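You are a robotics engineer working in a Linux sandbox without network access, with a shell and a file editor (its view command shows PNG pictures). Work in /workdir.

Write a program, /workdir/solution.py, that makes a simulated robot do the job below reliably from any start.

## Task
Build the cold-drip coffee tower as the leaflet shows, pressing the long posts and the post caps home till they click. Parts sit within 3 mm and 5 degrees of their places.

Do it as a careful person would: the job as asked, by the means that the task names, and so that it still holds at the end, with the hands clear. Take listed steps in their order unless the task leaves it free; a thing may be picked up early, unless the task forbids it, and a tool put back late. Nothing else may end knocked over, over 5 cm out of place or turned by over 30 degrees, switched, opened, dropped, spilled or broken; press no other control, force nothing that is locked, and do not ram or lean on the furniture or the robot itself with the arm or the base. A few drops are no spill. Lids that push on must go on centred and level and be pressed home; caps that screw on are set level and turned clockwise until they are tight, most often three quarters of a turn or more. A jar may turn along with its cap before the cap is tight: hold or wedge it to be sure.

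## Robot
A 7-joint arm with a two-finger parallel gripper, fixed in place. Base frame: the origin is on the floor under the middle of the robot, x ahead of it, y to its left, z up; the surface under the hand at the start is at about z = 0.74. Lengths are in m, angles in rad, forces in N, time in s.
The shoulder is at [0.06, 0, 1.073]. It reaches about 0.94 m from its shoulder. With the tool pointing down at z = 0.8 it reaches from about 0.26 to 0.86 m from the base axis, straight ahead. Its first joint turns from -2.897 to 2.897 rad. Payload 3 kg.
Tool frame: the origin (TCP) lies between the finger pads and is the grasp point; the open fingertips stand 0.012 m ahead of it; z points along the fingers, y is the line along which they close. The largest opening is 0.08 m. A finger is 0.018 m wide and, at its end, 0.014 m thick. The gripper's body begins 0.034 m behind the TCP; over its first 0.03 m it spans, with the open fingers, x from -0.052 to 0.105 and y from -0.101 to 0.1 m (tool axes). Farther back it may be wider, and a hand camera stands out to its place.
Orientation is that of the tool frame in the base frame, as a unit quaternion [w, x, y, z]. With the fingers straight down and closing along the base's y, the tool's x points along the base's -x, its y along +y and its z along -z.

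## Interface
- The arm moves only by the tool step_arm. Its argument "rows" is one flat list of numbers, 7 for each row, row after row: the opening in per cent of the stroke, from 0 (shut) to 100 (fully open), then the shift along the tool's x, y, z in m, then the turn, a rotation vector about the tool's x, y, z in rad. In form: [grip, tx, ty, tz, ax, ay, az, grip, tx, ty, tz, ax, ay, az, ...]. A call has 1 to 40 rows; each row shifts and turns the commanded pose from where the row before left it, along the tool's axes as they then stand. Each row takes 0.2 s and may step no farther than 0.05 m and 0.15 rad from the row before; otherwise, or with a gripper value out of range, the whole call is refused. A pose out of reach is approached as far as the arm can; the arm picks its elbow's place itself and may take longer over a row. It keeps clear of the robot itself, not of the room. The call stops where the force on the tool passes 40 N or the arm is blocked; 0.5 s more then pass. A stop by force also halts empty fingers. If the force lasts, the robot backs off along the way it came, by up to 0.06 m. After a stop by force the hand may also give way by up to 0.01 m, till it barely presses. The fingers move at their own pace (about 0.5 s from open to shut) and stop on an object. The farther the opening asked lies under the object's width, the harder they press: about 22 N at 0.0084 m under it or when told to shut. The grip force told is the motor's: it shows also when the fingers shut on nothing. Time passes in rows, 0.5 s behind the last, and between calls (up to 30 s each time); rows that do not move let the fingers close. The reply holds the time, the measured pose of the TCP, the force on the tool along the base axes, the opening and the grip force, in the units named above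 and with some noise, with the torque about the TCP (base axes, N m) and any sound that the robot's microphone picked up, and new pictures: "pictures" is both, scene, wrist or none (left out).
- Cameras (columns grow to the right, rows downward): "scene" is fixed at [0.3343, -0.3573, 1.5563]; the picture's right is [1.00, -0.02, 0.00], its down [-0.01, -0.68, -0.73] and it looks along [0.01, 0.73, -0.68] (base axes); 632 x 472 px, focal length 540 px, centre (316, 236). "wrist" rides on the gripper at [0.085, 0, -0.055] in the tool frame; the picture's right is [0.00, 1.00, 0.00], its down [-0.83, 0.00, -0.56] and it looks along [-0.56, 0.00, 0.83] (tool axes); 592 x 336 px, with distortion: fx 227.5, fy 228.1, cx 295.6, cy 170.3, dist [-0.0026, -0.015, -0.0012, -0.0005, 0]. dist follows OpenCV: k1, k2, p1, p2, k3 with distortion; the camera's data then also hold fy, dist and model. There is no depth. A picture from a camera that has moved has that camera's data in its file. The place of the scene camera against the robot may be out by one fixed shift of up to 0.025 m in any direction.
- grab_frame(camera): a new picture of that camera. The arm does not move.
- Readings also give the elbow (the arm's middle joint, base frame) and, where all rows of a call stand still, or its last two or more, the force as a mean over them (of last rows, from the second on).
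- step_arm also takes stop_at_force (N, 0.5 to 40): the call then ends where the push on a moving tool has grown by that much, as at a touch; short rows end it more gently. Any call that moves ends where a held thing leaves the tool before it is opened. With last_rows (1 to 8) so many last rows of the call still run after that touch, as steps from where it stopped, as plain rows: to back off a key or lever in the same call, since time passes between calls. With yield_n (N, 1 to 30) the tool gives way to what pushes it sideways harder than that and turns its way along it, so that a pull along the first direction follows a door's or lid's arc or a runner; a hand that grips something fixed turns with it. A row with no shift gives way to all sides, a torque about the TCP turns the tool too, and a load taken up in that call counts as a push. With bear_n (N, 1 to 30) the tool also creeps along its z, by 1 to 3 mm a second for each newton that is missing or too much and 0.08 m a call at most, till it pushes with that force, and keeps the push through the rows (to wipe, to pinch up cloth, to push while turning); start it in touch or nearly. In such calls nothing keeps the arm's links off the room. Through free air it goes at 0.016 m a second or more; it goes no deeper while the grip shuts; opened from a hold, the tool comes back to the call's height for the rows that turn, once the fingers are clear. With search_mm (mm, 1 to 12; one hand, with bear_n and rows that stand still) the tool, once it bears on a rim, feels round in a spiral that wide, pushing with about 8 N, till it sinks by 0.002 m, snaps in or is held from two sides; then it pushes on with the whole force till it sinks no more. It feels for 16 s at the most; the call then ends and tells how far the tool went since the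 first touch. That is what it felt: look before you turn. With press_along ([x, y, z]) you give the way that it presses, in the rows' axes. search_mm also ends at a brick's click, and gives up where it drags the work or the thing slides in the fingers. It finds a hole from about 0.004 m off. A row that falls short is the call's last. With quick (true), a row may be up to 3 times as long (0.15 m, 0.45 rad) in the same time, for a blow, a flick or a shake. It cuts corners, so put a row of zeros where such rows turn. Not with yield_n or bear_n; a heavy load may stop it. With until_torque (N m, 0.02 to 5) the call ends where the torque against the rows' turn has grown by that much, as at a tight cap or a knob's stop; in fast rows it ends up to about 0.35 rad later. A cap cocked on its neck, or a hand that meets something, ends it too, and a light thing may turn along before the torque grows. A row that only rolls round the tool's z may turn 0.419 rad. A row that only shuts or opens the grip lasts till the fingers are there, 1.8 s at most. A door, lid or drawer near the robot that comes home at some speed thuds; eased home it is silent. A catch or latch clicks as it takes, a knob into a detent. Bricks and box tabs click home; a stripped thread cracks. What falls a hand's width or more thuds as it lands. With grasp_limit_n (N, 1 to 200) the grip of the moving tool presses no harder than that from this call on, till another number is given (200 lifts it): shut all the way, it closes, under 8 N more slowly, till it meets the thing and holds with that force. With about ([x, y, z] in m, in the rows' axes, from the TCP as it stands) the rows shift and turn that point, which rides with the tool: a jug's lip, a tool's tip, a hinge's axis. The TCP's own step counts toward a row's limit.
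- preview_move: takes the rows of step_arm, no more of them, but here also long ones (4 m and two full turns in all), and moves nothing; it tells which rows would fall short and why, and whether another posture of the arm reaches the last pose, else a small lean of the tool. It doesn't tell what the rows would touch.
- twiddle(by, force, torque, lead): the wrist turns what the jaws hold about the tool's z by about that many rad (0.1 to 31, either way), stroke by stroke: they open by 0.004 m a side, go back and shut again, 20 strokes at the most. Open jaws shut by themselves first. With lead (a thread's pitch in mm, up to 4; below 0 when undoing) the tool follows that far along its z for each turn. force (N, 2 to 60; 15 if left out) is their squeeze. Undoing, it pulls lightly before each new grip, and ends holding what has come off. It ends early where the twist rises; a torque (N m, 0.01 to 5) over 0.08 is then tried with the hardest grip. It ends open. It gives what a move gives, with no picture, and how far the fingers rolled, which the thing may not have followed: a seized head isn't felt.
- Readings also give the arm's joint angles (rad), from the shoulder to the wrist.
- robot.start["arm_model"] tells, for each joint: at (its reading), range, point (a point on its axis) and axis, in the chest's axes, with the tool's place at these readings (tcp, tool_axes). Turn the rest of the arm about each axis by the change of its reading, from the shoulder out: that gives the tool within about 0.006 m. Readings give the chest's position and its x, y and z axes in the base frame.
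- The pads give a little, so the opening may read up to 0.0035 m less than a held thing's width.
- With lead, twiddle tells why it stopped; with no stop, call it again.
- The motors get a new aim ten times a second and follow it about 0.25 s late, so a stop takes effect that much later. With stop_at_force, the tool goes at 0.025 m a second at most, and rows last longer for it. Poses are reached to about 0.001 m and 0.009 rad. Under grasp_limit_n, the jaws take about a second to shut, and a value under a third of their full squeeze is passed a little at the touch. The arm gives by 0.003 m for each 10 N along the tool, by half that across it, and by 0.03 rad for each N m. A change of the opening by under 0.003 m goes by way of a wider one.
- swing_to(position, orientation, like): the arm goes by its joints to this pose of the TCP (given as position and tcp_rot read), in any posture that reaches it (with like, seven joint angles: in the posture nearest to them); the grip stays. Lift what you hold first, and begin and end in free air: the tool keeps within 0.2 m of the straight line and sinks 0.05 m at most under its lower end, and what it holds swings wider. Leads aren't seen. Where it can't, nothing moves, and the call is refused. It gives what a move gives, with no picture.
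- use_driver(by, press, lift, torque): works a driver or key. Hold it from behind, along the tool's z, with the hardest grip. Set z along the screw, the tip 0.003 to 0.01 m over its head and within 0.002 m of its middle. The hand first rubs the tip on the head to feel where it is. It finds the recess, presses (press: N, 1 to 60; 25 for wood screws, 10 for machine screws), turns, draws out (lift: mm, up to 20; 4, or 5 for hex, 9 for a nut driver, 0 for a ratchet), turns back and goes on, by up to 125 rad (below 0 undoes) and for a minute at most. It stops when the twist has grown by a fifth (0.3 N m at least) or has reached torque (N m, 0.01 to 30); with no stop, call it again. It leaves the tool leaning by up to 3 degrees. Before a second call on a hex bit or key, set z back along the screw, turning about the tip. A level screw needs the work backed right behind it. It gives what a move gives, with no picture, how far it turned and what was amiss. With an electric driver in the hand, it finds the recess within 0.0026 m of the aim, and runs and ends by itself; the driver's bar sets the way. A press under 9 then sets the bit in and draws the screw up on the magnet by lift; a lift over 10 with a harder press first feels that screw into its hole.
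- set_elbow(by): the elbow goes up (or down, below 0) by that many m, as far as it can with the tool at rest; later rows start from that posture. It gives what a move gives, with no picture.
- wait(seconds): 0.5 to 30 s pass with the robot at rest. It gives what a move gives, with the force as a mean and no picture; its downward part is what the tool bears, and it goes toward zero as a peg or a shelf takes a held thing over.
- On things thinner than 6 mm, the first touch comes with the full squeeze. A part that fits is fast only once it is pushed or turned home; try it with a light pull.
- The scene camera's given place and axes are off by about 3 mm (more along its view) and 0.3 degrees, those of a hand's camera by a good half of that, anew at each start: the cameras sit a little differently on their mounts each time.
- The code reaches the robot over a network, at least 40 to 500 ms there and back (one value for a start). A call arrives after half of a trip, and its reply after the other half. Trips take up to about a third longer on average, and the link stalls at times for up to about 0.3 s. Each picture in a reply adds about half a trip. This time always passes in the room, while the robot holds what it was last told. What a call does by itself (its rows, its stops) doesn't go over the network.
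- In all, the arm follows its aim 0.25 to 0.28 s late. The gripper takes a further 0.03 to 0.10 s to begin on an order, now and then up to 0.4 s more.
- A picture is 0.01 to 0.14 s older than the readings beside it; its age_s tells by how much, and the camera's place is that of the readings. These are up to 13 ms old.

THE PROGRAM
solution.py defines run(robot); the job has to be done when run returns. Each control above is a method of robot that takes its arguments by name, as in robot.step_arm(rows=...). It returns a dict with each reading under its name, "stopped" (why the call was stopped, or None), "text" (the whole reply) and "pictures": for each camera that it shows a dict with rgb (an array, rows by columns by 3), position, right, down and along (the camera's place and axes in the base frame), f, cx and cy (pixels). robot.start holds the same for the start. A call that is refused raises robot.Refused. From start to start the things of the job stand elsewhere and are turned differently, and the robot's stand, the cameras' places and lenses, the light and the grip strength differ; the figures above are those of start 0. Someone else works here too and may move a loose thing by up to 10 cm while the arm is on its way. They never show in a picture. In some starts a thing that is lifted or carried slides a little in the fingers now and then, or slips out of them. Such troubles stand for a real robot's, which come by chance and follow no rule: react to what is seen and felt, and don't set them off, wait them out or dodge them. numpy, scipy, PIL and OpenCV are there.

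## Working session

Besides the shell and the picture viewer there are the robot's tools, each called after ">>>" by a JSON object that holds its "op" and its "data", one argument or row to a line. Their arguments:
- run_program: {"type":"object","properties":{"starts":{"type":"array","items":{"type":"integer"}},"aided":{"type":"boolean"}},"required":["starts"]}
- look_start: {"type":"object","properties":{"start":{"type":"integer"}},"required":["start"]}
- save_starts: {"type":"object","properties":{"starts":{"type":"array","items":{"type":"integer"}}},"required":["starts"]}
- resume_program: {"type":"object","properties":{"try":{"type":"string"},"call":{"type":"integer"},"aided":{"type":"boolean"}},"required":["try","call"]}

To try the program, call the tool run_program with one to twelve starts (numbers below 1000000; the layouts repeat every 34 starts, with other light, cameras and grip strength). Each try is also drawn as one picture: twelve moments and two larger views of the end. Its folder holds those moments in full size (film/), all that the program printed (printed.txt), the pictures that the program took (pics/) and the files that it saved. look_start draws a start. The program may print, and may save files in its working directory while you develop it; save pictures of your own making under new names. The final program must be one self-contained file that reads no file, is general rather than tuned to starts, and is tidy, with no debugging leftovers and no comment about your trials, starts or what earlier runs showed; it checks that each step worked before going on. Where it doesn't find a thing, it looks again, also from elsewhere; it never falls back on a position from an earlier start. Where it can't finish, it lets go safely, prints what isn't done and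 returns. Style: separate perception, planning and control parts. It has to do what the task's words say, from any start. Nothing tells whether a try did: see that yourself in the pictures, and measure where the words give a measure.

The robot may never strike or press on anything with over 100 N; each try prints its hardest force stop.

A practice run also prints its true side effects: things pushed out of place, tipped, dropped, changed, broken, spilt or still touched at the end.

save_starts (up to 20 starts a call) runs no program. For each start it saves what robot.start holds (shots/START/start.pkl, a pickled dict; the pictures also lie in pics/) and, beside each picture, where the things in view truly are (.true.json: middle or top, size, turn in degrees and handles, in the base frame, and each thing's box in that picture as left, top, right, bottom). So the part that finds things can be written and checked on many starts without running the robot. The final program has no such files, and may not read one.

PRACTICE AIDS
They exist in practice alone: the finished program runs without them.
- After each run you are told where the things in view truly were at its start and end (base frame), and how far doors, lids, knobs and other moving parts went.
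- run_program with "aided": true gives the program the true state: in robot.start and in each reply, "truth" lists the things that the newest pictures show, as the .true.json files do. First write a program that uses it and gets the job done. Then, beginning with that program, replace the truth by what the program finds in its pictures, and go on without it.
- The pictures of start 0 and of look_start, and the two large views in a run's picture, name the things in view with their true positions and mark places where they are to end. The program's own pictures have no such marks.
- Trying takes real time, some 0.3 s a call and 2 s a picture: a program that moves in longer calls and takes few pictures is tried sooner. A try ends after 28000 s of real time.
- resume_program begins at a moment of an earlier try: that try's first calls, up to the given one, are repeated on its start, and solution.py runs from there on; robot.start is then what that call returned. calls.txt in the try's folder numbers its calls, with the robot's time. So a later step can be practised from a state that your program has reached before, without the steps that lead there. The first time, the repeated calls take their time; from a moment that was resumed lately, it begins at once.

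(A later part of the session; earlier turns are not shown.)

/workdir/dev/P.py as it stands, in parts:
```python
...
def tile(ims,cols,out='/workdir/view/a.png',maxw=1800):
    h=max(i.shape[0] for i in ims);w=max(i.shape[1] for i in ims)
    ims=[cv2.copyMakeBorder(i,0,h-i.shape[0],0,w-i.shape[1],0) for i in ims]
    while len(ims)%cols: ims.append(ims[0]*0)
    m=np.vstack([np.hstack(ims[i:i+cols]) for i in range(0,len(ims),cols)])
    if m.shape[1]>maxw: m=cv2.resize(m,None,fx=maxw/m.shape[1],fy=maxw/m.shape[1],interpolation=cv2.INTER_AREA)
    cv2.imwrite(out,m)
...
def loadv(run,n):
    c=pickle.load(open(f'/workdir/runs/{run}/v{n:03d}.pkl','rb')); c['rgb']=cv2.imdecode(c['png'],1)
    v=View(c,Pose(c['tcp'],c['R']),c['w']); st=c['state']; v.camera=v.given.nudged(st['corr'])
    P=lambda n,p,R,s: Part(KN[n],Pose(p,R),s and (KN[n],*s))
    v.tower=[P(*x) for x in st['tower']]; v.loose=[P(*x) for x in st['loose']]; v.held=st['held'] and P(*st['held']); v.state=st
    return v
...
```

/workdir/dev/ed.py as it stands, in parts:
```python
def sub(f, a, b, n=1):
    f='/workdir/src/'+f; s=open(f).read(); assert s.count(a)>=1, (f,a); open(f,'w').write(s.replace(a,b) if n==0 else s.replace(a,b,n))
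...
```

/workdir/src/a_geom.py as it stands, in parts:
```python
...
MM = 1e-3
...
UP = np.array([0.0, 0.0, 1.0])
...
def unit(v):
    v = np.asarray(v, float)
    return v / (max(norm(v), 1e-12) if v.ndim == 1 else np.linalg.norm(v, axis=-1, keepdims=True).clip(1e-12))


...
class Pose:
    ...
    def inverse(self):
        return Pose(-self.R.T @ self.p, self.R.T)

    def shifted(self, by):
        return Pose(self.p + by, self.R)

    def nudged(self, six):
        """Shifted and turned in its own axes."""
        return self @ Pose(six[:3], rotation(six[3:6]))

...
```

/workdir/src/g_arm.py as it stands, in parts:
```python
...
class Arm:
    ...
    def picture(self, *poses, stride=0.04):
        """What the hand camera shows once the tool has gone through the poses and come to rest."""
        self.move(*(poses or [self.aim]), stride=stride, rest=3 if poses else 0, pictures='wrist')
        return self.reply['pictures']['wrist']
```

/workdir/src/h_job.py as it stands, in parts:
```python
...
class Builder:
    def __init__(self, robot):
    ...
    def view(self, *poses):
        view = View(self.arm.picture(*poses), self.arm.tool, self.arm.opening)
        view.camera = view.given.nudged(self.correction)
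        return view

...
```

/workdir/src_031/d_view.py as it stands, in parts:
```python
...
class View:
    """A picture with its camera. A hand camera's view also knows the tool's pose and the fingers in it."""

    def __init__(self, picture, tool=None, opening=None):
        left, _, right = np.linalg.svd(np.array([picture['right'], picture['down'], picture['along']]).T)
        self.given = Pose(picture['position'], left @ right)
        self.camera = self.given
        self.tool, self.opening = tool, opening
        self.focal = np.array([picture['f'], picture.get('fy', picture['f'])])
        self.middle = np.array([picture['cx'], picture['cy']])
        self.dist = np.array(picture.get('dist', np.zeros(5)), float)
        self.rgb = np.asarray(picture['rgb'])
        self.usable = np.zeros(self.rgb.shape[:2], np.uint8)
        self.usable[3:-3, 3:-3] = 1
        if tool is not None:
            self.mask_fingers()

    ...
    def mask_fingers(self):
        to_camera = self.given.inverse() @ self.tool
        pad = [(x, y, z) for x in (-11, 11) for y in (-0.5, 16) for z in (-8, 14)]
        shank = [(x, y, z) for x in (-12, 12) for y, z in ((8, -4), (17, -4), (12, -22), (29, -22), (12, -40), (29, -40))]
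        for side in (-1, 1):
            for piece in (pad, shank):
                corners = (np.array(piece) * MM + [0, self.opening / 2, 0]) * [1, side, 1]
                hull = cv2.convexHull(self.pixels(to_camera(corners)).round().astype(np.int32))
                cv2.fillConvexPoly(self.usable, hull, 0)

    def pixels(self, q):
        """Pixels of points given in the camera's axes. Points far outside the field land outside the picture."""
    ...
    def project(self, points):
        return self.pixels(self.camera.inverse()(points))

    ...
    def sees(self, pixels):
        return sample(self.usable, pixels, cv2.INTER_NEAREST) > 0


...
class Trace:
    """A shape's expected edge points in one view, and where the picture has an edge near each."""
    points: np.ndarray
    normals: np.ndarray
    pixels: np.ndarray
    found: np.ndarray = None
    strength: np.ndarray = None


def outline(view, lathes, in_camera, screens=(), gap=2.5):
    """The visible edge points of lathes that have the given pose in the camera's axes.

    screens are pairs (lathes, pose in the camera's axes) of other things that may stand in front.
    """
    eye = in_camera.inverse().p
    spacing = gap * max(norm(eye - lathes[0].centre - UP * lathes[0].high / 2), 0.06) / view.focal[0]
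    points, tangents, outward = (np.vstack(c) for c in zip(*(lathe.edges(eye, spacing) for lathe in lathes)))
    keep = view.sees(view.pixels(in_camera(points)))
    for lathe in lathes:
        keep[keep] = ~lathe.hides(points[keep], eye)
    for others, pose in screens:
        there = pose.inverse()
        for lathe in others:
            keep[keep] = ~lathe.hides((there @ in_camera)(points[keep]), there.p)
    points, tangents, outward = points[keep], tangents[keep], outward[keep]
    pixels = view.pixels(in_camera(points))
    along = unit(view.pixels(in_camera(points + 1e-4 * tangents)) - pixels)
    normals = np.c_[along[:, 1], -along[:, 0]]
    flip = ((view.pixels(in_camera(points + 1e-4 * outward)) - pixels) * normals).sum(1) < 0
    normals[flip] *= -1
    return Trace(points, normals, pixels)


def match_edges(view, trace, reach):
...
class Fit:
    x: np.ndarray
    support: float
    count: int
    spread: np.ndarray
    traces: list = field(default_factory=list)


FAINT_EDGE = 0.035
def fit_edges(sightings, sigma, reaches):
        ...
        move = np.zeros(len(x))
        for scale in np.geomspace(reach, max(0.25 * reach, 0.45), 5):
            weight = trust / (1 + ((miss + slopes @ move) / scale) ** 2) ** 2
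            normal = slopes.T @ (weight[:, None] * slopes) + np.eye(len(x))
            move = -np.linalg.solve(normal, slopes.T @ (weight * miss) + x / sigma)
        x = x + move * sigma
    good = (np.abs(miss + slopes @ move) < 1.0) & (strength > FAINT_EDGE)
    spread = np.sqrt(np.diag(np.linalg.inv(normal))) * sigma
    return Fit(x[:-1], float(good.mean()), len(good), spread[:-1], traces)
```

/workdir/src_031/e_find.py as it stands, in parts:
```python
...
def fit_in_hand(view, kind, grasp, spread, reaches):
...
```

```bash
cd /workdir; cat src/h_job.py
```

```text
# ============================================================== the job

LOOK_HEIGHT = 15 * MM
CLOSE_REACHES = (12, 8, 5, 3, 2, 1.5)
TOUCH, NUDGE = 3.5, 8
CLICK_FORCES, REFIT_FORCES = (14, 22, 30), (3.5, 8, 3.5, 14, 3.5, 22)
PROBES = (1, 4, 6, 8)   # how often a part is tried in its seat after each new look at it
SETBACKS = 14


class Builder:
    def __init__(self, robot):
        self.arm, self.bench = Arm(robot), Bench()
        self.scene = View(robot.start['pictures']['scene'])
        self.correction = np.zeros(6)   # of the hand camera's place
        self.held = None                # the part in the fingers, its pose in the tool's axes
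        self.way = None                 # the transfer for which it was taken
        self.changed = True             # whether parts have come to new places since the last look ahead
        self.sweeps = 0                 # how often the table has been searched, each time from a little elsewhere

    # ---------------------------------------------------------- getting about

    def load(self):
        balls = fingers(self.arm.jaws if self.held is None else self.arm.opening)
        return balls if self.held is None else np.vstack([balls, carried(self.held.kind, self.held.pose)])

    def raised(self, pose, margin):
        """The pose, as much higher as it takes for the arm and its load to be clear of everything."""
        balls = np.vstack([robot_balls(pose), placed(self.load(), pose)])
        return pose.shifted(rise_needed(balls, obstacles(self.bench), margin) * UP)

    def route_to(self, goal):
        return route(self.arm.aim, goal, obstacles(self.bench), self.load(), low=self.held is not None)

    def unwind(self):
        """Steep grips can leave the upper arm twisted. This undoes that, high over the table and with the hand empty."""
        if self.held is None and self.arm.twisted:
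            way = self.route_to(resting_pose(azimuth(self.arm.tool.p)))
            if way:
                self.arm.move(way[0], *way)
                self.arm.untwist()

    def travel(self, *goals):
        """Goes up, across and down to the first of the goals that it can get to, feeling its way on the last stretch."""
        self.unwind()
        poses = next(filter(None, map(self.route_to, goals)), None)
        if poses is None:
            raise Trouble('the arm has no clear way')
        self.arm.move(poses[0], *poses[:-1])
        self.arm.raise_elbow()
        if self.arm.feel(poses[-1].p - self.arm.aim.p, 5, stride=0.005):
            raise Trouble('the hand met something on its way down')

    def choose(self, ways):
        """The first of the transfers that the arm can make from here, or None."""
        self.unwind()
        for way in ways:
            if max(abs(way.take.pitch), abs(way.put.pitch)) < 25 * DEG:
                return way
            approach = self.route_to(way.path[0])
            if approach and self.arm.can_follow(approach + way.path):
                return way
        return None

    # ---------------------------------------------------------- looking

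    def view(self, *poses):
        view = View(self.arm.picture(*poses), self.arm.tool, self.arm.opening)
        view.camera = view.given.nudged(self.correction)
        return view

    def views_from(self, poses):
        """A view from each pose, or from over it, with the empty hand. Poses that it cannot get to are left out."""
        views = []
        for pose in poses:
            self.unwind()
            way = self.route_to(self.raised(within_reach(pose), 0.04))
            if way:
                self.arm.move(way[0])
                self.arm.jaws = 4 * MM
                views.append(self.view(*way))
                self.arm.raise_elbow()
        return views

    def find_base(self):
        """Roughly where the base is: from the scene camera, or else by looking round."""
        guesses = Chart([self.scene], SHOULDER, 0.9).guesses(BASE, 1)
        ahead = azimuth(self.arm.tool.p)
        for turn in (0, -70, 70):
            if not guesses:
                views = self.views_from(survey_poses(polar(0.55, ahead + turn * DEG, TABLE))[0])
                guesses = Chart(views, SHOULDER, 0.9).guesses(BASE, 1)
        if not guesses:
            raise Trouble('the tower base is nowhere to be seen')
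        return guesses[0][0]

    def survey(self):
        """Looks over the whole table, calibrates the hand camera on the base, and finds the parts."""
        middle = self.find_base()
        near, between_rows, far = survey_poses(middle)
        views = self.views_from(near + between_rows)
        twins = self.views_from([pose.nudged([0, shift, 0, 0, 0, 0]) for pose in far for shift in (-0.015, 0.015)])
        views += twins[::2]
        seen = views
        for _ in range(3):
            middle = next((point for point, _ in Chart(seen, middle, 0.25).guesses(BASE, 1)), middle)
            seen = self.views_from(poses_round(middle, 0.24))
            base = with_sockets(seen, Part(BASE, standing(middle)))
            self.correction, base.pose, fit = calibrate(seen + best_views(views, base, 4), base)
            if fit.support > 0.6:
                break
        else:
            raise Trouble('the tower base could not be measured')
        for view in views + twins + seen:
            view.camera = view.given.nudged(self.correction)
        self.bench.tower = [base]
        self.bench.take_in(Chart(views + seen, middle, 0.7))
        self.bench.clutter = clutter_in(zip(twins[::2], twins[1::2]), self.bench.parts)
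        self.search(views + seen)
        self.bench.clutter = clutter_in(zip(twins[::2], twins[1::2]), self.bench.parts)
        self.bench.spots = Chart(views + seen, middle, 0.7).table_points(self.bench.parts)

    def search(self, views=()):
        """Looks over the whole table, from two sides if need be, for whatever is missing."""
        middle, views = self.bench.tower[0].pose.p, list(views)
        for turned in (np.pi, 0.0):
            if self.bench.missing():
                self.sweeps += 1
                views += self.views_from([pose for row in survey_poses(middle, turned + 0.3 * np.sin(self.sweeps)) for pose in row])
                self.bench.take_in(Chart(views, middle, 0.7))
        self.find_strays(views, middle, 0.7)

    def find_strays(self, views, middle, half):
        """Seeks the missing parts in any pose, and goes to have a close look at each that the views suggest."""
        for kind in self.bench.missing():
            part = self.bench.stray(views, kind, middle, half)
            if part:
                closer = self.views_from(poses_round(part.middle, part.middle[2] - TABLE + 0.17))
                part = find_astray(closer + best_views(views, part, 2), kind, self.bench.parts, poses_near(part))
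            if part:
                self.bench.take_back(part)

    def review(self, place):
        """Looks round a place where something went wrong, and finds the parts that are no longer where they were."""
        bench = self.bench
        views = self.views_from(poses_round(place, 0.26))
        if norm(flat(place - bench.tower[0].pose.p)) < 0.15 and not bench.follow_tower(views):
            views += self.views_from(poses_round(bench.tower[0].pose.p, 0.4))
            if not bench.follow_tower(views):
                raise Trouble('the tower is nowhere to be seen')
        bench.check(views, place)
        bench.take_in(Chart(views, place, 0.25))
        self.find_strays(views, place, 0.25)
        self.search()
        self.changed = True

    def measure_tower(self, view):
        """Follows the tower if the view shows it to have slid a little."""
        held = [Part(self.held.kind, view.tool @ self.held.pose)] if self.held else []
        motion, fit = locate([view], self.bench.tower, self.bench.loose + held, 2 * MM, 0.02, CLOSE_REACHES[1:])
        if fit.count > 60:
            if fit.support < 0.4:
                raise Trouble('the tower is not where it was')
            self.bench.move_tower(motion)

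    def measure_grasp(self, *poses):
        view = self.view(*poses)
        self.held.pose = locate_in_hand(view, self.held.kind, self.held.pose)
        return view

    # ---------------------------------------------------------- handling

    def take(self, way):
        """Looks at the part once more from just over it, grips it and lifts it."""
        part, kind, arm = way.part, way.part.kind, self.arm
        tool = way.take.on(part)
        over = (columns_of([part])[:, 2].max() + LOOK_HEIGHT + way.take.depth - tool.p[2]) * UP
        arm.jaws = way.take.opening(JAW_GAP)
        self.travel(tool.shifted(over))
        turns = kind is SHELF or not part.upright
        motion, fit = locate([self.view()], [part], self.bench.parts, 4 * MM, 0.03 * turns, CLOSE_REACHES)
        if fit.support < 0.45:
            raise Trouble(f'the {kind.name} is not where it was')
        part.pose = motion @ part.pose
        way.take.yaw += motion.yaw
        tool = way.take.on(part)
        arm.correct(tool.shifted(over))
        if arm.feel(-over, TOUCH, stride=0.005):
            raise Trouble(f'the fingers met something over the {kind.name}')
        arm.settle_at(tool, 1.0 * MM)
        arm.set_jaws(0)
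        if abs(arm.opening + 0.8 * MM - way.take.width) > 2.5 * MM:
            arm.set_jaws(way.take.opening(JAW_GAP))
            raise Trouble(f'the fingers did not get hold of the {kind.name}')
        self.held, self.way = Part(kind, squared_up(kind, arm.tool.inverse() @ part.pose)), way
        self.bench.remove(part)
        part.pose = arm.tool @ self.held.pose if way.take.skew else part.pose
        self.measure_grasp(*(arm.aim.shifted(rise * MM * UP) for rise in (4, 10, 18, 30)))

    def holding_at(self, goal, grip):
        """The tool's pose, near that grip, at which the held part is at the goal."""
        grasp, R = self.held.pose, hand_down(grip.yaw, grip.pitch)
        R = swing_between(R @ grasp.axis, goal.axis) @ R
        if self.held.kind is SHELF and self.way.part.upright:
            R = rotation(UP * wrap(goal.yaw - Pose(R=R @ grasp.R).yaw, 120 * DEG)) @ R
        return Pose(goal.p - R @ grasp.p, R)

    def lower_into(self, goal, grip, entry, beyond, probes, misses):
        """Lowers the held part to the goal, and tells whether it got there.

        Where it catches on a rim, the place is added to misses, and the part is lifted and tried a little to the side.
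        """
        arm, axes = self.arm, np.array([heading(grip.yaw), heading(grip.yaw + np.pi / 2)])

        def offset():
            return (arm.tool @ self.held.pose).p - goal.p

        for _ in range(probes):
            arm.settle_at(self.holding_at(goal, grip).shifted((entry + 3 * MM) * UP + next_probe(misses) @ axes), 0.6 * MM)
            for force, stride in ((TOUCH, 2 * MM), (NUDGE, 1 * MM)):
                arm.feel(-(offset()[2] + beyond) * UP, force, stride)
                if offset()[2] < 1.6 * MM:
                    return True
            misses.append(axes @ offset())
            arm.move(arm.aim.shifted((entry + 5 * MM - offset()[2]) * UP), stride=0.005, rest=2)
        return False

    def let_go(self):
        """Opens the fingers and draws them up off the part. Returns the part where it was left."""
        part, arm = Part(self.held.kind, self.arm.tool @ self.held.pose), self.arm
        self.held = None
        arm.set_jaws(self.way.put.opening(RELEASE_GAP))
        rise = columns_of([part])[:, 2].max() + 0.025 - arm.aim.p[2]
        higher = np.clip(headroom(arm.aim), rise, rise + 0.035)
        arm.move(arm.aim.shifted(rise * UP), arm.aim.shifted(higher * UP), stride=0.01)
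        return part

    def set_down(self, goal, grip, slot=None):
        """Puts the held part on the table, or back in its slot of the rack."""
        entry = self.held.kind.entry * MM if slot else 0.0
        self.travel(self.holding_at(goal, grip).shifted((entry + HOVER) * UP))
        self.measure_grasp()
        if not slot:
            self.arm.correct(self.holding_at(goal, grip).shifted(HOVER * UP))
            self.arm.feel(-(HOVER + 4 * MM) * UP, TOUCH)
        elif not self.lower_into(goal, grip, entry, 4 * MM, sum(PROBES), []):
            raise Trouble(f'the {self.held.kind.name} does not go back into the rack')
        part = self.let_go()
        self.bench.add(Part(part.kind, goal if slot else Pose(flat(part.pose.p) + goal.p[2] * UP, goal.R), slot))

    def press(self, part, forces, clicks):
        """Presses on a part of the tower with the shut fingers, with each force in turn, until that many joints have clicked."""
        arm, tool = self.arm, pressing_pose(part, self.bench)
        if tool is not None:
            arm.jaws = 0
            self.travel(tool.shifted(8 * MM * UP))
            arm.settle_at(tool.shifted(5 * MM * UP), 1.0 * MM)
            for force in forces:
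                if arm.clicks < clicks:
                    arm.feel((tool.p[2] - arm.tool.p[2] - 14 * MM) * UP, force, stride=0.001)
            arm.move(tool.shifted(20 * MM * UP), stride=0.01)

    # ---------------------------------------------------------- the steps

    def line_up(self, step, way):
        """Measures the held part and the tower in one view, and brings the part over its seat. Returns that and the grip."""
        arm, over = self.arm, ((step.kind.entry - step.drop) * MM + HOVER) * UP
        hover = self.holding_at(way.goal, way.put).shifted(over)
        self.travel(self.raised(within_reach(hover.shifted(backdrop_shift(way, hover, self.bench.tower))), 0.02), hover)
        self.measure_tower(self.measure_grasp())
        seat = min(seats(step, self.bench.tower), key=lambda pose: norm(pose.p - way.goal.p))
        grip = replace(way.put, yaw=way.put.yaw + seat.yaw - way.goal.yaw)
        hover = self.holding_at(seat.shifted(step.drop * MM * UP), grip).shifted(over)
        down = max(arm.tool.p[2] - hover.p[2], 0) * UP
        arm.correct(hover.shifted(down))
        if arm.feel(-down, TOUCH, stride=0.005):
            raise Trouble(f'the {step.kind.name} met something on its way down')
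        return seat, grip

    def fit(self, step, way):
        """Puts the held part into its seat, and looks whether it is there."""
        misses, entry = [], (step.kind.entry - step.drop) * MM
        for probes in PROBES:
            grasp = self.held.pose
            seat, grip = self.line_up(step, way)
            misses *= norm(grasp.p - self.held.pose.p) < 1.5 * MM
            if self.lower_into(seat.shifted(step.drop * MM * UP), grip, entry, 0.0 if step.drop else 4 * MM, probes, misses):
                break
        else:
            raise Trouble(f'the {step.kind.name} does not go in')
        part = Part(step.kind, standing(seat.p, self.let_go().pose.yaw))
        view = self.view()
        motion, fit = locate([view], [part], self.bench.parts, 1.5 * MM, 0.01 * (step.kind is SHELF))
        if fit.count > 20 and (fit.support < 0.5 or norm(motion(seat.p) - seat.p) > 3 * MM):
            raise Trouble(f'the {step.kind.name} does not sit right')
        self.bench.tower.append(part)
        self.measure_tower(view)
        part.pose = locate([view], [part], self.bench.parts, 1.5 * MM, 0.01 * (step.kind is SHELF))[0] @ part.pose

    def clicks_due(self):
        return sum(step.clicks for step in LEAFLET) - sum(step.clicks for step in steps_left(self.bench.tower))

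    def secure(self):
        """Presses on the pillars in turn, as long as a joint that should be home was last heard to be loose."""
        for force in REFIT_FORCES:
            for part in pillar_tops(self.bench.tower):
                if self.arm.clicks < self.clicks_due():
                    self.press(part, [force], self.clicks_due())

    def move_aside(self, ways):
        """Takes a part to a clear place, by the first of these ways that the arm can make. Tells whether there was one."""
        way = self.choose(ways)
        if way:
            self.take(way)
            self.set_down(way.goal, way.put)
            self.bench.loose[-1].staged = True
            if not (way.part.upright and way.goal.lean < UPRIGHT):
                self.review(self.bench.loose[-1].middle)
        return way is not None

    def make_way(self, part):
        """Moves a part to where the hand can bring it from, or else what stands in its way. Tells whether it could."""
        bench = self.bench
        if self.move_aside(chain(ways_to_stand(part, bench), ways_to_lay(part, bench))):
            return True
        return any([self.move_aside(ways_to_stand(other, bench)) for other in in_the_way(part, bench)])

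    def prepare(self):
        """Sees to one part that has fallen over or is badly placed. Tells whether there was any."""
        bench = self.bench
        for part in [part for part in bench.loose if not part.upright]:
            in_turn = part.kind is steps_left(bench.tower)[0].kind
            by_tower = norm(flat(part.middle - bench.tower[0].pose.p)) < BASE.radius + part.kind.height / 2
            awkward = onward_cost(part, bench) > EASY if in_turn or part.kind.stands else by_tower
            if awkward and not part.staged and self.move_aside(ways_to_lay(part, bench)):
                return True
            if self.move_aside(ways_to_stand(part, bench)):
                return True
        return any(self.make_way(part) for part in stranded(bench) if not part.staged)

    def advance(self, step):
        """Does the step, or what has to be done before it."""
        if self.changed and self.prepare():
            return
        self.changed = False
        wanted = [part for part in self.bench.loose if part.kind is step.kind]
        if not wanted:
            self.search()
            if not any(part.kind is step.kind for part in self.bench.loose):
                raise Lost(f'the {step.kind.name} is nowhere to be seen')
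            return
        way = self.choose(ways_to_fit(step, self.bench))
        if way is None:
            if not any(self.make_way(part) for part in wanted):
                raise Trouble(f'the hand cannot get at the {step.kind.name}')
            return
        self.take(way)
        self.arm.clicks = min(self.arm.clicks, self.clicks_due())
        clicks = self.arm.clicks + 1
        self.fit(step, way)
        if step.clicks and self.arm.clicks < clicks:
            self.press(self.bench.tower[-1], CLICK_FORCES, clicks)
        if step.clicks and not any(other is step for other in steps_left(self.bench.tower)):
            self.secure()

    def free_hand(self):
        """Puts back what is held, and lifts the hand clear."""
        arm = self.arm
        if self.held and arm.opening < self.way.take.width - 5 * MM:
            self.held = None
        if arm.feel(self.raised(arm.aim, HOVER).p - arm.aim.p, 12, stride=0.005) and self.held:
            self.let_go()
        if self.held:
            try:
                self.set_down(self.way.part.pose, self.way.take, self.way.part.slot)
            except Trouble as trouble:
                if self.held and not isinstance(trouble, Dropped):
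                    arm.feel((TABLE + 0.016 - arm.tool.p[2]) * UP, TOUCH, stride=0.005)
                    self.let_go()
                self.held = None

    def withdraw(self):
        """Takes the hand up and away from the tower."""
        self.travel(resting_pose(azimuth(self.bench.tower[0].pose.p if self.bench.tower else self.arm.tool.p) + 40 * DEG))

    def build(self):
        """Works through the leaflet. After a setback it looks at what has changed and goes on from there."""
        self.survey()
        place, setbacks = None, 0
        for _ in range(len(LEAFLET) + 3 * SETBACKS):
            try:
                if place is not None:
                    self.free_hand()
                    self.review(place)
                    place = None
                for step in steps_left(self.bench.tower)[:1]:
                    self.advance(step)
                if not steps_left(self.bench.tower):
                    return self.secure()
            except Trouble as trouble:
                print(f'Setback: {trouble}.')
                place = self.arm.tool.p if place is None else place
                setbacks += 1
                if isinstance(trouble, Dropped):
                    self.held = None
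                else:
                    self.bench.shunned.append(self.arm.tool)
                if setbacks == SETBACKS:
                    break

    def report(self):
        left = [step.kind.name for step in steps_left(self.bench.tower)]
        if left:
            print(f'Not done: these parts are not in the tower: {", ".join(left)}.')
        if self.arm.clicks < self.clicks_due():
            print('Not done: a post or a cap was not heard to click home.')
        elif not left:
            print('The tower is built.')


def run(robot):
    builder = Builder(robot)
    for stage in (builder.build, builder.free_hand, builder.withdraw):
        try:
            stage()
        except (Trouble, Lost, robot.Refused) as trouble:
            print(f'Stopped: {trouble}.')
    builder.report()
```

```bash
cd /workdir; cat dev/mk.sh dev/debug.py dev/drop.py dev/drops.json dev/g.sh dev/ed.py dev/slide.py dev/P.py; ls runs | tail -30; ls dev; df -h /workdir | tail -1; nproc
```

```text
#!/bin/bash
cd /workdir; cat src/*.py dev/debug.py $@ > solution.py; python -c "import solution" && echo built


# ---- development logging
import pickle as _pk, sys as _sys, time as _time, traceback as _tb, functools as _ft
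np.set_printoptions(precision=1, suppress=True, linewidth=200)
_S = dict(n=0, calls=0, depth=0, b=None, log=None)
def _log(*a): print(*a, file=_S['log'])
def _wrap(owner, name, after):
    get = (lambda: owner[name]) if isinstance(owner, dict) else (lambda: getattr(owner, name))
    f = get()
    def g(*a, **k):
        r = f(*a, **k); after(r, *a, **k); return r
    owner.__setitem__(name, g) if isinstance(owner, dict) else setattr(owner, name, g)
def _before(owner, name, before):
    f = getattr(owner, name)
    def g(*a, **k):
        before(*a, **k); return f(*a, **k)
    setattr(owner, name, g)
def _mm(p): return (p - [0, 0, TABLE]) * 1e3
def _desc(p): return '%s %s lean %.0f to %.0f%s' % (p.kind.name, _mm(p.pose.p), p.pose.lean / DEG, np.arctan2(p.pose.axis[1], p.pose.axis[0]) / DEG, ' slot' * bool(p.slot))
def _state(b):
    P = lambda p: (p.kind.name, p.pose.p, p.pose.R, p.slot and p.slot[1:])
    return dict(tower=[P(p) for p in b.bench.tower], loose=[P(p) for p in b.bench.loose], held=b.held and P(b.held), clutter=b.bench.clutter, corr=b.correction,
                rack=b.bench.rack and (b.bench.rack.p, b.bench.rack.R), spots=b.bench.spots, slots=[(k.name, u, v) for k, u, v in b.bench.slots], clicks=b.arm.clicks)
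def _view(v, b, *a):
    p = dict(b.arm.reply['pictures']['wrist']); p['png'] = cv2.imencode('.png', p.pop('rgb'))[1]
    v.n = _S['n']; _S['n'] += 1
    _pk.dump(dict(p, tcp=b.arm.tool.p, R=b.arm.tool.R, w=b.arm.opening, state=_state(b), call=_S['calls'], truth=b.arm.reply.get('truth')), open(f'v{v.n:03d}.pkl', 'wb'))
_wrap(Builder, 'view', _view)
_note = Arm.note
def _n(self, reply):
    _note(self, reply); _S['calls'] += 1
    for l in reply['text'].splitlines():
        if l.startswith('heard:'): _log('      HEARD', l[6:], 'net', self.clicks, 'call', _S['calls'] - 1, 'F', self.force, 'z %.1f' % ((self.tool.p[2] - TABLE) * 1e3))
    if (reply['stopped'] and 'as was asked' not in reply['text'] or 'out of reach' in reply['text']) and not _S.get('elbow'): _log('      STOP call', _S['calls'] - 1, [l for l in reply['text'].splitlines() if l.split(':')[0] not in ('t', 'tcp_rot', 'torque', 'elbow', 'chest position', 'chest axes')])
Arm.note = _n
def _loc(r, views, parts, *a, **k):
    if len(views) == 1: _log(f'    v{getattr(views[0], "n", -1)} locate', parts[0].kind.name if len(parts) == 1 else f'tower{len(parts)}', r[1].x * 1e3, 'sup %.2f n %d' % (r[1].support, r[1].count))
_wrap(globals(), 'locate', _loc)
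_wrap(globals(), 'fit_in_hand', lambda r, v, kind, g, sp, *a: _log(f'    v{v.n} inhand', 'firm' if sp[2] < .001 else 'slid', r[1].x * 1e3, 'foot', (r[0].p - g.p) * 1e3, 'sup %.2f n %d w %.1f' % (r[1].support, r[1].count, v.opening * 1e3)))
_wrap(globals(), 'find_astray', lambda r, views, kind, *a: _log('  ASTRAY', kind.name, 'views', [v.n for v in views], '->', r and _desc(r)))
def _corr(r, arm, pose, share=1.0): _S.setdefault('res', []).append('%.1f/%.0f' % (norm((pose.p - arm.tool.p) * [1, 1, .5]) * 1e3, norm(turn_of(pose.R @ arm.tool.R.T)) * 1e3))
_wrap(Arm, 'correct', _corr)
_wrap(Arm, 'settle_at', lambda *a: _log('    settle', *_S.pop('res', [])))
def _can(r, arm, poses): _log('    preview', r); _S['calls'] += 1
_wrap(Arm, 'can_follow', _can)
_wrap(globals(), 'calibrate', lambda r, *a: _log('calibrate', r[0] * 1e3, 'base', r[1].p * 1e3, 'sup %.2f' % r[2].support))
def _feel(r, arm, shift, force, *a, **k):
    b = _S['b']
    if r or (b.held and shift[2] < 0 and force != 5) or force > 5:
        _log('    feel %.0f mm %.1f N' % (shift[2] * 1e3, force), 'touch' if r else 'free', 'F', arm.force, 'w %.1f' % (arm.opening * 1e3), *(('foot', _mm((arm.tool @ b.held.pose).p)) if b.held else ('tip', _mm(arm.tool([0, 0, FINGERTIP])))))
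_wrap(Arm, 'feel', _feel)
def _t(b, way):
    a, c = way.take.on(way.part), way.put.on(Part(way.part.kind, way.goal))
    _log(f'TAKE {way.part.kind.name} call {_S["calls"] - 1} t {b.arm.reply["t"]:.0f} at', _mm(way.part.pose.p), 'lean %.0f pitch %.0f->%.0f turn %.0f->%.0f hold %d skew %.0f cost %.1f goal' % (way.part.pose.lean / DEG, way.take.pitch / DEG, way.put.pitch / DEG, attitude(a)[0] / DEG, attitude(c)[0] / DEG, way.take.hold.offset or way.take.hold.height, way.take.skew / DEG, way.cost), _mm(way.goal.p), 'lean %.0f' % (way.goal.lean / DEG))
_before(Builder, 'take', _t)
_wrap(Bench, 'take_in', lambda r, bench, chart, *a, **k: _log('  take_in', len(chart.views), 'views; missing', [k.name for k in bench.missing()]))
_wrap(Bench, 'check', lambda r, bench, views, place: _log('  CHECK views', [v.n for v in views], 'at', _mm(place), 'missing', [k.name for k in bench.missing()]))
_wrap(Bench, 'follow_tower', lambda r, bench, views: _log('  follow_tower', r, _mm(bench.tower[0].pose.p)))
_wrap(Bench, 'add', lambda r, bench, part: _log('  ADD', _desc(part)))
_ti = Trouble.__init__
def _tinit(self, *a):
    _ti(self, *a); _log('  TROUBLE', a, 'call', _S['calls'] - 1)
Trouble.__init__ = _tinit
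_before(Builder, 'press', lambda b, part, forces, clicks: _log('  PRESS', part.kind.name, _mm(part.pose(UP * part.kind.height)), forces))
_wrap(Builder, '__init__', lambda r, b, robot: _S.update(b=b))
_run = run
def run(robot):
    _S['log'] = open('log.txt', 'w', buffering=1); t = _time.process_time()
    try: _run(robot)
    except Exception: _log(_tb.format_exc()); print('EXCEPTION')
    finally:
        b = _S['b']; _pk.dump(_state(b), open('state_end.pkl', 'wb')); _log('END cpu %.0f s, t %.0f, calls %d, tower %d, clicks %d' % (_time.process_time() - t, b.arm.reply['t'], _S['calls'], len(b.bench.tower), b.arm.clicks))
def _re(arm):
    j = arm.reply['joint angles']; d = (arm_joints(arm.tool)[1][2] - arm.reply['elbow'][2]) * 1e3
    _S['elbow'] = 1
    if d > 25 or abs(j[2]) > 1.2: _log('    elbow low %.0f' % d, np.array(j))
_before(Arm, 'raise_elbow', _re)
_wrap(Arm, 'raise_elbow', lambda *a: _S.update(elbow=0))
_wrap(Arm, 'untwist', lambda r, arm: _log('    UNTWIST', np.array(arm.reply['joint angles'])))

# ---- forced drops (development only)
import os as _os, re as _rx, json as _js
_start = int((_rx.findall(r'start(\d+)', _os.getcwd()) or [-1])[-1])
_plan = _js.load(open('/workdir/dev/drops.json')).get(str(_start), {})
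_drops, _stop, _count = [tuple(d) for d in _plan.get('drops', [])], _plan.get('stop'), {}
class _Done(Exception): pass
_take0, _travel0, _advance0 = Builder.take, Builder.travel, Builder.advance
def _take(b, way):
    _count[way.part.kind.name] = _count.get(way.part.kind.name, 0) + 1
    _take0(b, way)
def _travel(b, *goals):
    goal = next(g for g in goals if b.route_to(g) or g is goals[-1])
    hit = [d for d in _drops if b.held and d[0] == b.held.kind.name and d[1] == _count[d[0]]]
    if hit:
        _drops.remove(hit[0]); poses = b.route_to(goal); steps = b.arm.steps(poses[:-1], 0.04)
        k = max(int(hit[0][2] * len(steps)), 0)
        if k > 3: b.arm.move(*steps[:k - 3])
        rows = b.arm.rows(steps[max(k - 3, 0):k + 3])
        for i in range(7 * min(k, 2), len(rows), 7): rows[i] = min(100, (b.way.take.hold.width + 12) / .8)
        b.arm.note(b.arm.robot.step_arm(rows=rows)); b.arm.aim = b.arm.tool
        b.arm.set_jaws(0); _log('  FORCED DROP', hit[0], _mm(b.arm.tool.p))
        raise Dropped('the part slipped out of the fingers')
    _travel0(b, *goals)
def _advance(b, step):
    if _stop and len(b.bench.tower) >= _stop: raise _Done()
    _advance0(b, step)
Builder.take, Builder.travel, Builder.advance = _take, _travel, _advance
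_build0 = Builder.build
def _build(b):
    try: _build0(b)
    except _Done: pass
Builder.build = _build
SETBACKS = _plan.get('setbacks', 6)
_run1 = run
def run(robot):
    if not _plan: return print('no plan', _os.getcwd())
    _run1(robot)
{"77":{"drops":[["long post",1,0.0],["long post",3,0.2],["short post",2,0.15]],"setbacks":8},
 "78":{"drops":[["long post",2,0.15],["short post",1,0.5]],"setbacks":8},
 "79":{"drops":[["short post",1,0.0],["short post",3,0.8]],"setbacks":8},
 "80":{"drops":[["long post",3,0.6],["post cap",2,0.5]],"setbacks":8},
 "81":{"drops":[["long post",1,0.5],["funnel lid",1,0.4],["filter disc",1,0.3]],"setbacks":8},
 "82":{"drops":[["short post",2,0.4],["valve needle",1,0.2]],"setbacks":8}}
#!/bin/bash
# g.sh RUN [from-line]: events without the routine takes
grep -n "TAKE\|TROUBLE\|FORCED\|ASTRAY\|ADD\|UNTWIST\|STOP\|END\|Error\|pop" /workdir/runs/$1/log.txt | awk -F: -v a=${2:-0} -v b=${3:-99999} '$1>=a && $1<=b' | sed 's/  */ /g; s/ call [0-9]* t / t/; s/ skew -\?0 / /; s/ lean 0 pitch -\?0->-\?0//; s/TROUBLE (.the /!! /; s/.,) call/ @/; s/ lean 0$//; s/views \[\([0-9]*\).*\] -> [a-z]* [a-z]*/v\1/' | cut -c1-170
def sub(f, a, b, n=1):
    f='/workdir/src/'+f; s=open(f).read(); assert s.count(a)>=1, (f,a); open(f,'w').write(s.replace(a,b) if n==0 else s.replace(a,b,n))
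def between(f, a, z, b):
    f='/workdir/src/'+f; s=open(f).read(); i=s.index(a); j=s.index(z,i) if z else len(s); open(f,'w').write(s[:i]+b+s[j:])
from P import *
ims=[]
for a in sys.argv[1:]:
  run,ns=a.split(':')
  for n in ns.split(','):
    v=loadv(run,int(n)); k,g=v.held.kind,v.held.pose; down=v.tool.R.T@-UP*[1,0,1]; R=[]
    for s in range(-3,24,3):
        p,f=fit_in_hand(v,k,g.shifted(down*s*MM),[1*MM,1*MM,1*MM,.01,.01],(6,4,3,2,1.5)); R.append((s,(p.p-g.p)@down*1e3,f))
    print(run,n,k.name,' '.join('%.0f:%.2f/%d'%(r[1],r[2].support,r[2].count) for r in R))
    b=max(R,key=lambda r:r[2].support); ims+=[draw(v,R[1][2].traces,4,12),draw(v,b[2].traces,4,12)]
tile(ims,len(ims) if len(ims)<9 else 8)
import pickle,sys,os
_src=''.join(open('/workdir/src/'+f).read() for f in sorted(os.listdir('/workdir/src')) if f.endswith('.py'))
exec(compile(_src,'all','exec'))
def load(f):
    c=pickle.load(open(f,'rb'))
    return View(c,Pose(c['tcp'],c['R']),c.get('w',.08)) if 'dist' in c else View(c)
def draw(view,traces,sc=3,pad=25,gam=.75):
    px=np.vstack([t.pixels for t in traces]); lo=np.maximum(px.min(0)-pad,0).astype(int); hi=(px.max(0)+pad).astype(int)
    im=np.clip((view.rgb/255)**gam*270,0,255).astype('uint8')[lo[1]:hi[1],lo[0]:hi[0],::-1]
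    im=cv2.resize(im,None,fx=sc,fy=sc,interpolation=cv2.INTER_CUBIC)
    for t in traces:
        for i,p in enumerate(t.pixels):
            ok=t.found is None or (t.strength[i]>FAINT_EDGE and norm(t.found[i]-p)<1)
            cv2.circle(im,tuple(np.round(((p-lo+.5)*sc-.5)*16).astype(int)),16,(0,255,0) if ok else (0,0,255),-1,cv2.LINE_AA,4)
    return im
def tile(ims,cols,out='/workdir/view/a.png',maxw=1800):
    h=max(i.shape[0] for i in ims);w=max(i.shape[1] for i in ims)
    ims=[cv2.copyMakeBorder(i,0,h-i.shape[0],0,w-i.shape[1],0) for i in ims]
    while len(ims)%cols: ims.append(ims[0]*0)
    m=np.vstack([np.hstack(ims[i:i+cols]) for i in range(0,len(ims),cols)])
    if m.shape[1]>maxw: m=cv2.resize(m,None,fx=maxw/m.shape[1],fy=maxw/m.shape[1],interpolation=cv2.INTER_AREA)
    cv2.imwrite(out,m)
np.set_printoptions(precision=2,suppress=True,linewidth=170)
import json
KN={k.name:k for k in KINDS}
def truth(s):
    T={}
    for f in ('scene','wrist'):
        for t in json.load(open(f'/workdir/shots/{s%34}/pics/000_{f}.true.json'))['things']:
            L=T.setdefault(t['name'],[]); P=standing([*t['centre'][:2],t['foot_top_z'][0]],t['yaw']*DEG)
            if all(norm(P.p-Q.p)>.005 for Q in L): L.append(P)
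    return T
def fulltruth(s):
    T=truth(s); src=T.get('short post') or []
    yaw=(src or T['valve needle'])[0].yaw
    R=standing([0,0,0],yaw)
    if 'valve needle' in T: o=flat(T['valve needle'][0].p)-R([.109,0,0])
    else:
        m=sorted(src,key=lambda P:P.p@heading(yaw)); o=flat(m[1].p) if len(m)==3 else None
    if o is not None:
        f=lambda u,v,z:standing(o+R([u*MM,v*MM,0])+UP*z,yaw)
        T['short post']=[f(u,0,.758) for u in(-56,0,56)]; T['long post']=[f(u,56,.745) for u in(-38,22,82)]; T['valve needle']=[f(109,0,.744)]
    return T
def loadv(run,n):
    c=pickle.load(open(f'/workdir/runs/{run}/v{n:03d}.pkl','rb')); c['rgb']=cv2.imdecode(c['png'],1)
    v=View(c,Pose(c['tcp'],c['R']),c['w']); st=c['state']; v.camera=v.given.nudged(st['corr'])
    P=lambda n,p,R,s: Part(KN[n],Pose(p,R),s and (KN[n],*s))
    v.tower=[P(*x) for x in st['tower']]; v.loose=[P(*x) for x in st['loose']]; v.held=st['held'] and P(*st['held']); v.state=st
    return v
def bgr(v): return v.rgb[...,::-1].astype('uint8').copy()
027_start41
027_start42
027_start46
027_start47
027_start49
027_start59
027_start65
028_start46
029_start70
029_start71
029_start72
029_start73
030_start71
030_start72
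030_start73
030_start74
030_start75
030_start76
031_start71
031_start72
031_start73
031_start74
031_start75
031_start76
032_start77
032_start78
032_start79
032_start80
032_start81
032_start82
P.py
astray.py
cal.py
cal2.py
cal3.py
col.py
debug.py
det.py
drop.py
drops.json
ed.py
ev.sh
evi.py
f0.txt
f1.txt
fall.py
falls.py
falls0.pkl
falls1.pkl
g.sh
inh.py
lay.py
lay2.py
lean.py
lib0.py
lib1.py
lib2.py
m1.py
main_survey.py
meas.py
mk.sh
mont.py
nd.py
ov.py
ov2.py
plan.py
prof.py
resume.py
shape.py
shape2.py
show.py
slide.py
t.py
top.py
tr.py
x_elbow.py
/dev/vda        252G  4.1G   78G   5% /
2
```

```bash
cd /workdir/dev; cat > mask.py <<'E'
from P import *
ims=[]
for a in sys.argv[1:]:
  run,ns=a.split(':')
  for n in ns.split(','):
    v=loadv(run,int(n)); sc=5
    c=v.project(v.tool([0,0,0.012])).astype(int); lo=c-[55,40]; hi=c+[55,50]
    im=np.clip((v.rgb/255)**.6*270,0,255).astype('uint8')[lo[1]:hi[1],lo[0]:hi[0],::-1]
    im=cv2.resize(im,None,fx=sc,fy=sc,interpolation=cv2.INTER_CUBIC)
    m=cv2.resize(v.usable[lo[1]:hi[1],lo[0]:hi[0]],None,fx=sc,fy=sc,interpolation=cv2.INTER_NEAREST)
    cs,_=cv2.findContours(1-m,cv2.RETR_LIST,cv2.CHAIN_APPROX_NONE); cv2.drawContours(im,cs,-1,(0,0,255),1)
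    for side in(-1,1):
      for x in (-9,9):
        for y in (0,14):
          for z in (12,):
            p=v.project(v.tool(np.array([x*MM,side*(v.opening/2+y*MM),z*MM])))
            cv2.circle(im,tuple(np.round(((p-lo+.5)*sc-.5)*16).astype(int)),32,(0,255,0),-1,cv2.LINE_AA,4)
    ims.append(im)
tile(ims,3)
E
python mask.py 032_start81:38,39 032_start78:86,88 031_start73:34,35; grep -n "inhand" ../runs/032_start81/log.txt | sed -n 1,12p | cut -c1-150
```

```text
6:    v21 inhand firm [-0.6  1.7  0.  -1.8  0.3 -0. ] foot [-0.1  1.5 -0. ] sup 0.86 n 79 w 9.2
7:    v21 inhand slid [ -0.6   2.3  -0.  -28.2  23.5  -0. ] foot [ 5.5 -0.  -0.1] sup 0.60 n 88 w 9.2
21:    v29 inhand firm [ 0.4 -0.1  0.  -0.4 -1.1 -0. ] foot [-0.3 -0.5  0.2] sup 0.79 n 106 w 9.0
22:    v29 inhand slid [ 1.4  0.6 -0.6 -0.3 -0.4 -0. ] foot [-0.9 -0.5  1.3] sup 0.83 n 106 w 9.0
23:    v30 inhand firm [-0.6  1.   0.   3.7  2.6  0. ] foot [-0.2  2.   0.1] sup 0.91 n 108 w 9.0
24:    v30 inhand slid [-0.1  1.4 -3.1  6.2 -0.4  0. ] foot [0.6 2.  3.4] sup 0.93 n 120 w 9.0
39:    v33 inhand firm [-0.6  1.6  0.  -2.6 -1.3  0. ] foot [-0.2  1.1 -0. ] sup 0.89 n 83 w 9.2
40:    v33 inhand slid [-0.8  1.6  0.3 -4.1 -1.9  0. ] foot [-0.   1.  -0.3] sup 0.85 n 87 w 9.2
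41:    v34 inhand firm [ 1.4  0.2  0.1  0.7 -0.4 -0. ] foot [-1.5 -0.4 -0.1] sup 0.92 n 79 w 9.2
42:    v34 inhand slid [ 1.2  0.1  0.5  0.5 -0.4 -0. ] foot [-1.3 -0.5 -0.5] sup 0.92 n 79 w 9.2
58:    v37 inhand firm [-0.6  1.3  0.1 -1.9 -2.2 -0. ] foot [-0.8  0.6 -0.1] sup 0.97 n 77 w 9.2
59:    v37 inhand slid [ -0.9   1.    0.5 -24.    9.   -0. ] foot [ 4.   0.5 -0.6] sup 0.81 n 80 w 9.2
```

View /workdir/view/a.png

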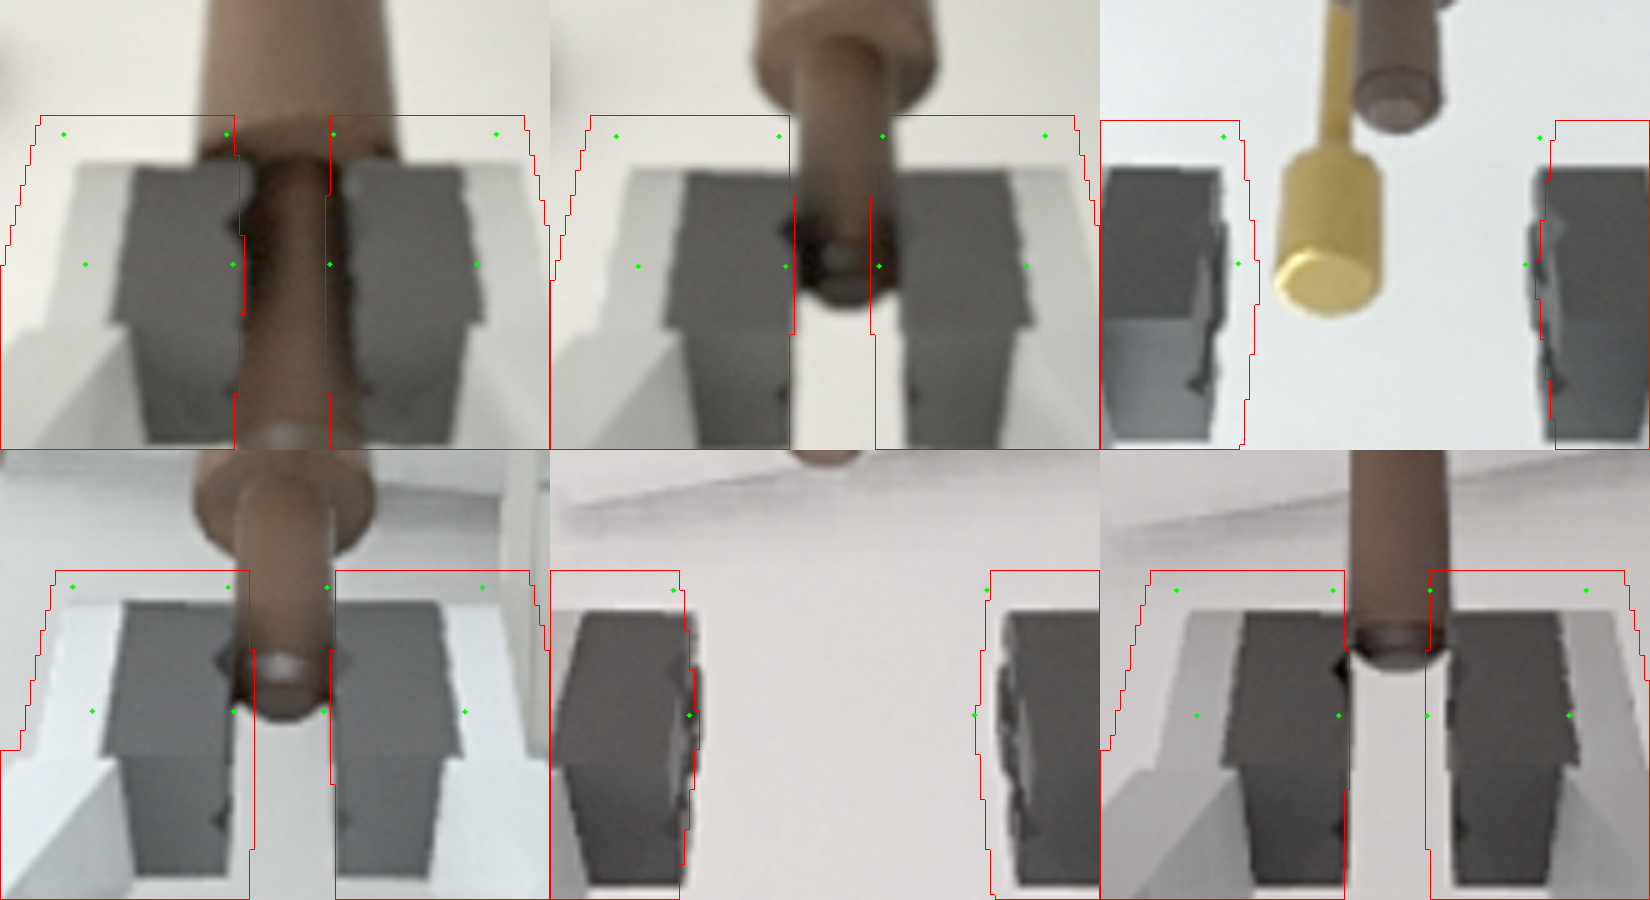

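```bash
cd /workdir/dev; python - <<'E'
from ed import *
sub('d_view.py','''    def __init__(self, picture, tool=None, opening=None):
''','''    def __init__(self, picture, tool=None, opening=None, correction=np.zeros(6)):
''')
sub('d_view.py','''        self.camera = self.given
''','''        self.camera = self.given.nudged(correction)
''')
sub('d_view.py','''        to_camera = self.given.inverse() @ self.tool
        pad = [(x, y, z) for x in (-11, 11) for y in (-0.5, 16) for z in (-8, 14)]
''','''        to_camera = self.camera.inverse() @ self.tool
        pad = [(x, y, z) for x in (-10, 10) for y in (0, 16) for z in (-8, 10.5)]
''')
sub('d_view.py','''    normals[flip] *= -1
    return Trace(points, normals, pixels)
''','''    normals[flip] *= -1
    keep = view.sees(pixels + 2 * normals) & view.sees(pixels - 2 * normals)
    return Trace(points[keep], normals[keep], pixels[keep])
''')
sub('d_view.py','''    strength: np.ndarray = None
''','''    strength: np.ndarray = None
''')
sub('h_job.py','''        view = View(self.arm.picture(*poses), self.arm.tool, self.arm.opening)
        view.camera = view.given.nudged(self.correction)
        return view
''','''        return View(self.arm.picture(*poses), self.arm.tool, self.arm.opening, self.correction)
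''')
E
sed -i "s/v=View(c,Pose(c\['tcp'\],c\['R'\]),c\['w'\]); st=c\['state'\]; v.camera=v.given.nudged(st\['corr'\])/st=c['state']; v=View(c,Pose(c['tcp'],c['R']),c['w'],st['corr'])/" P.py
cat > slides.py <<'E'
from P import *
import glob,re
def evid(v,g,f,down):
    if not f.traces: return -99
    t=f.traces[0]; T=v.camera.inverse()@v.tool
    a=v.pixels((T@g)(t.points)); b=v.pixels((T@g.shifted(down*MM))(t.points))
    sens=np.abs(((b-a)*t.normals).sum(1))
    miss=np.abs(((a-t.found)*t.normals).sum(1)+f.out)
    ok=np.exp(-.5*(miss/.7)**2)*np.clip((t.strength-.02)/.1,0,1)
    return (np.clip((sens-.15)/.4,0,1)*(ok-.3)).sum()
res=[]
runs=sorted(glob.glob('/workdir/runs/02[5-9]_*')+glob.glob('/workdir/runs/03[0-2]_*'))
for d in runs[int(sys.argv[1])::2]:
    if not os.path.exists(d+'/log.txt'): continue
    run=os.path.basename(d)
    for n in sorted({int(x) for x in re.findall(r'v(\d+) inhand',open(d+'/log.txt').read())}):
        try: v=loadv(run,n)
        except Exception as e: continue
        if not v.held: continue
        k,g=v.held.kind,v.held.pose; down=unit(v.tool.R.T@-UP*[1,0,1]); R=[]
        for s in range(0,24,3):
            p,f=fit_in_hand(v,k,g.shifted(down*s*MM),[1*MM,1*MM,1.5*MM,.015,.015],(7,5,3,2,1.5))
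            R.append(((p(UP*g.inverse().p[2])-g(UP*g.inverse().p[2]))@down*1e3,f.support,f.count,evid(v,p,f,down)))
        p,f=fit_in_hand(v,k,g,[1*MM,1*MM,.2*MM,.006,.006],(6,4,3,2,1.5))
        res.append((run,n,k.name,(f.support,f.count,evid(v,p,f,down)),R))
pickle.dump(res,open(f'/tmp/slides{sys.argv[1]}.pkl','wb'))
E
python - <<'E'
from ed import *
sub('d_view.py','''    traces: list = field(default_factory=list)
''','''    traces: list = field(default_factory=list)
    out: float = 0
''')
sub('d_view.py','spread[:-1], traces)','spread[:-1], traces, x[-1])')
E
export OMP_NUM_THREADS=1; time (python slides.py 0 & python slides.py 1; wait)
```

```text
real	2m22.830s
user	3m56.690s
sys	0m2.543s
```

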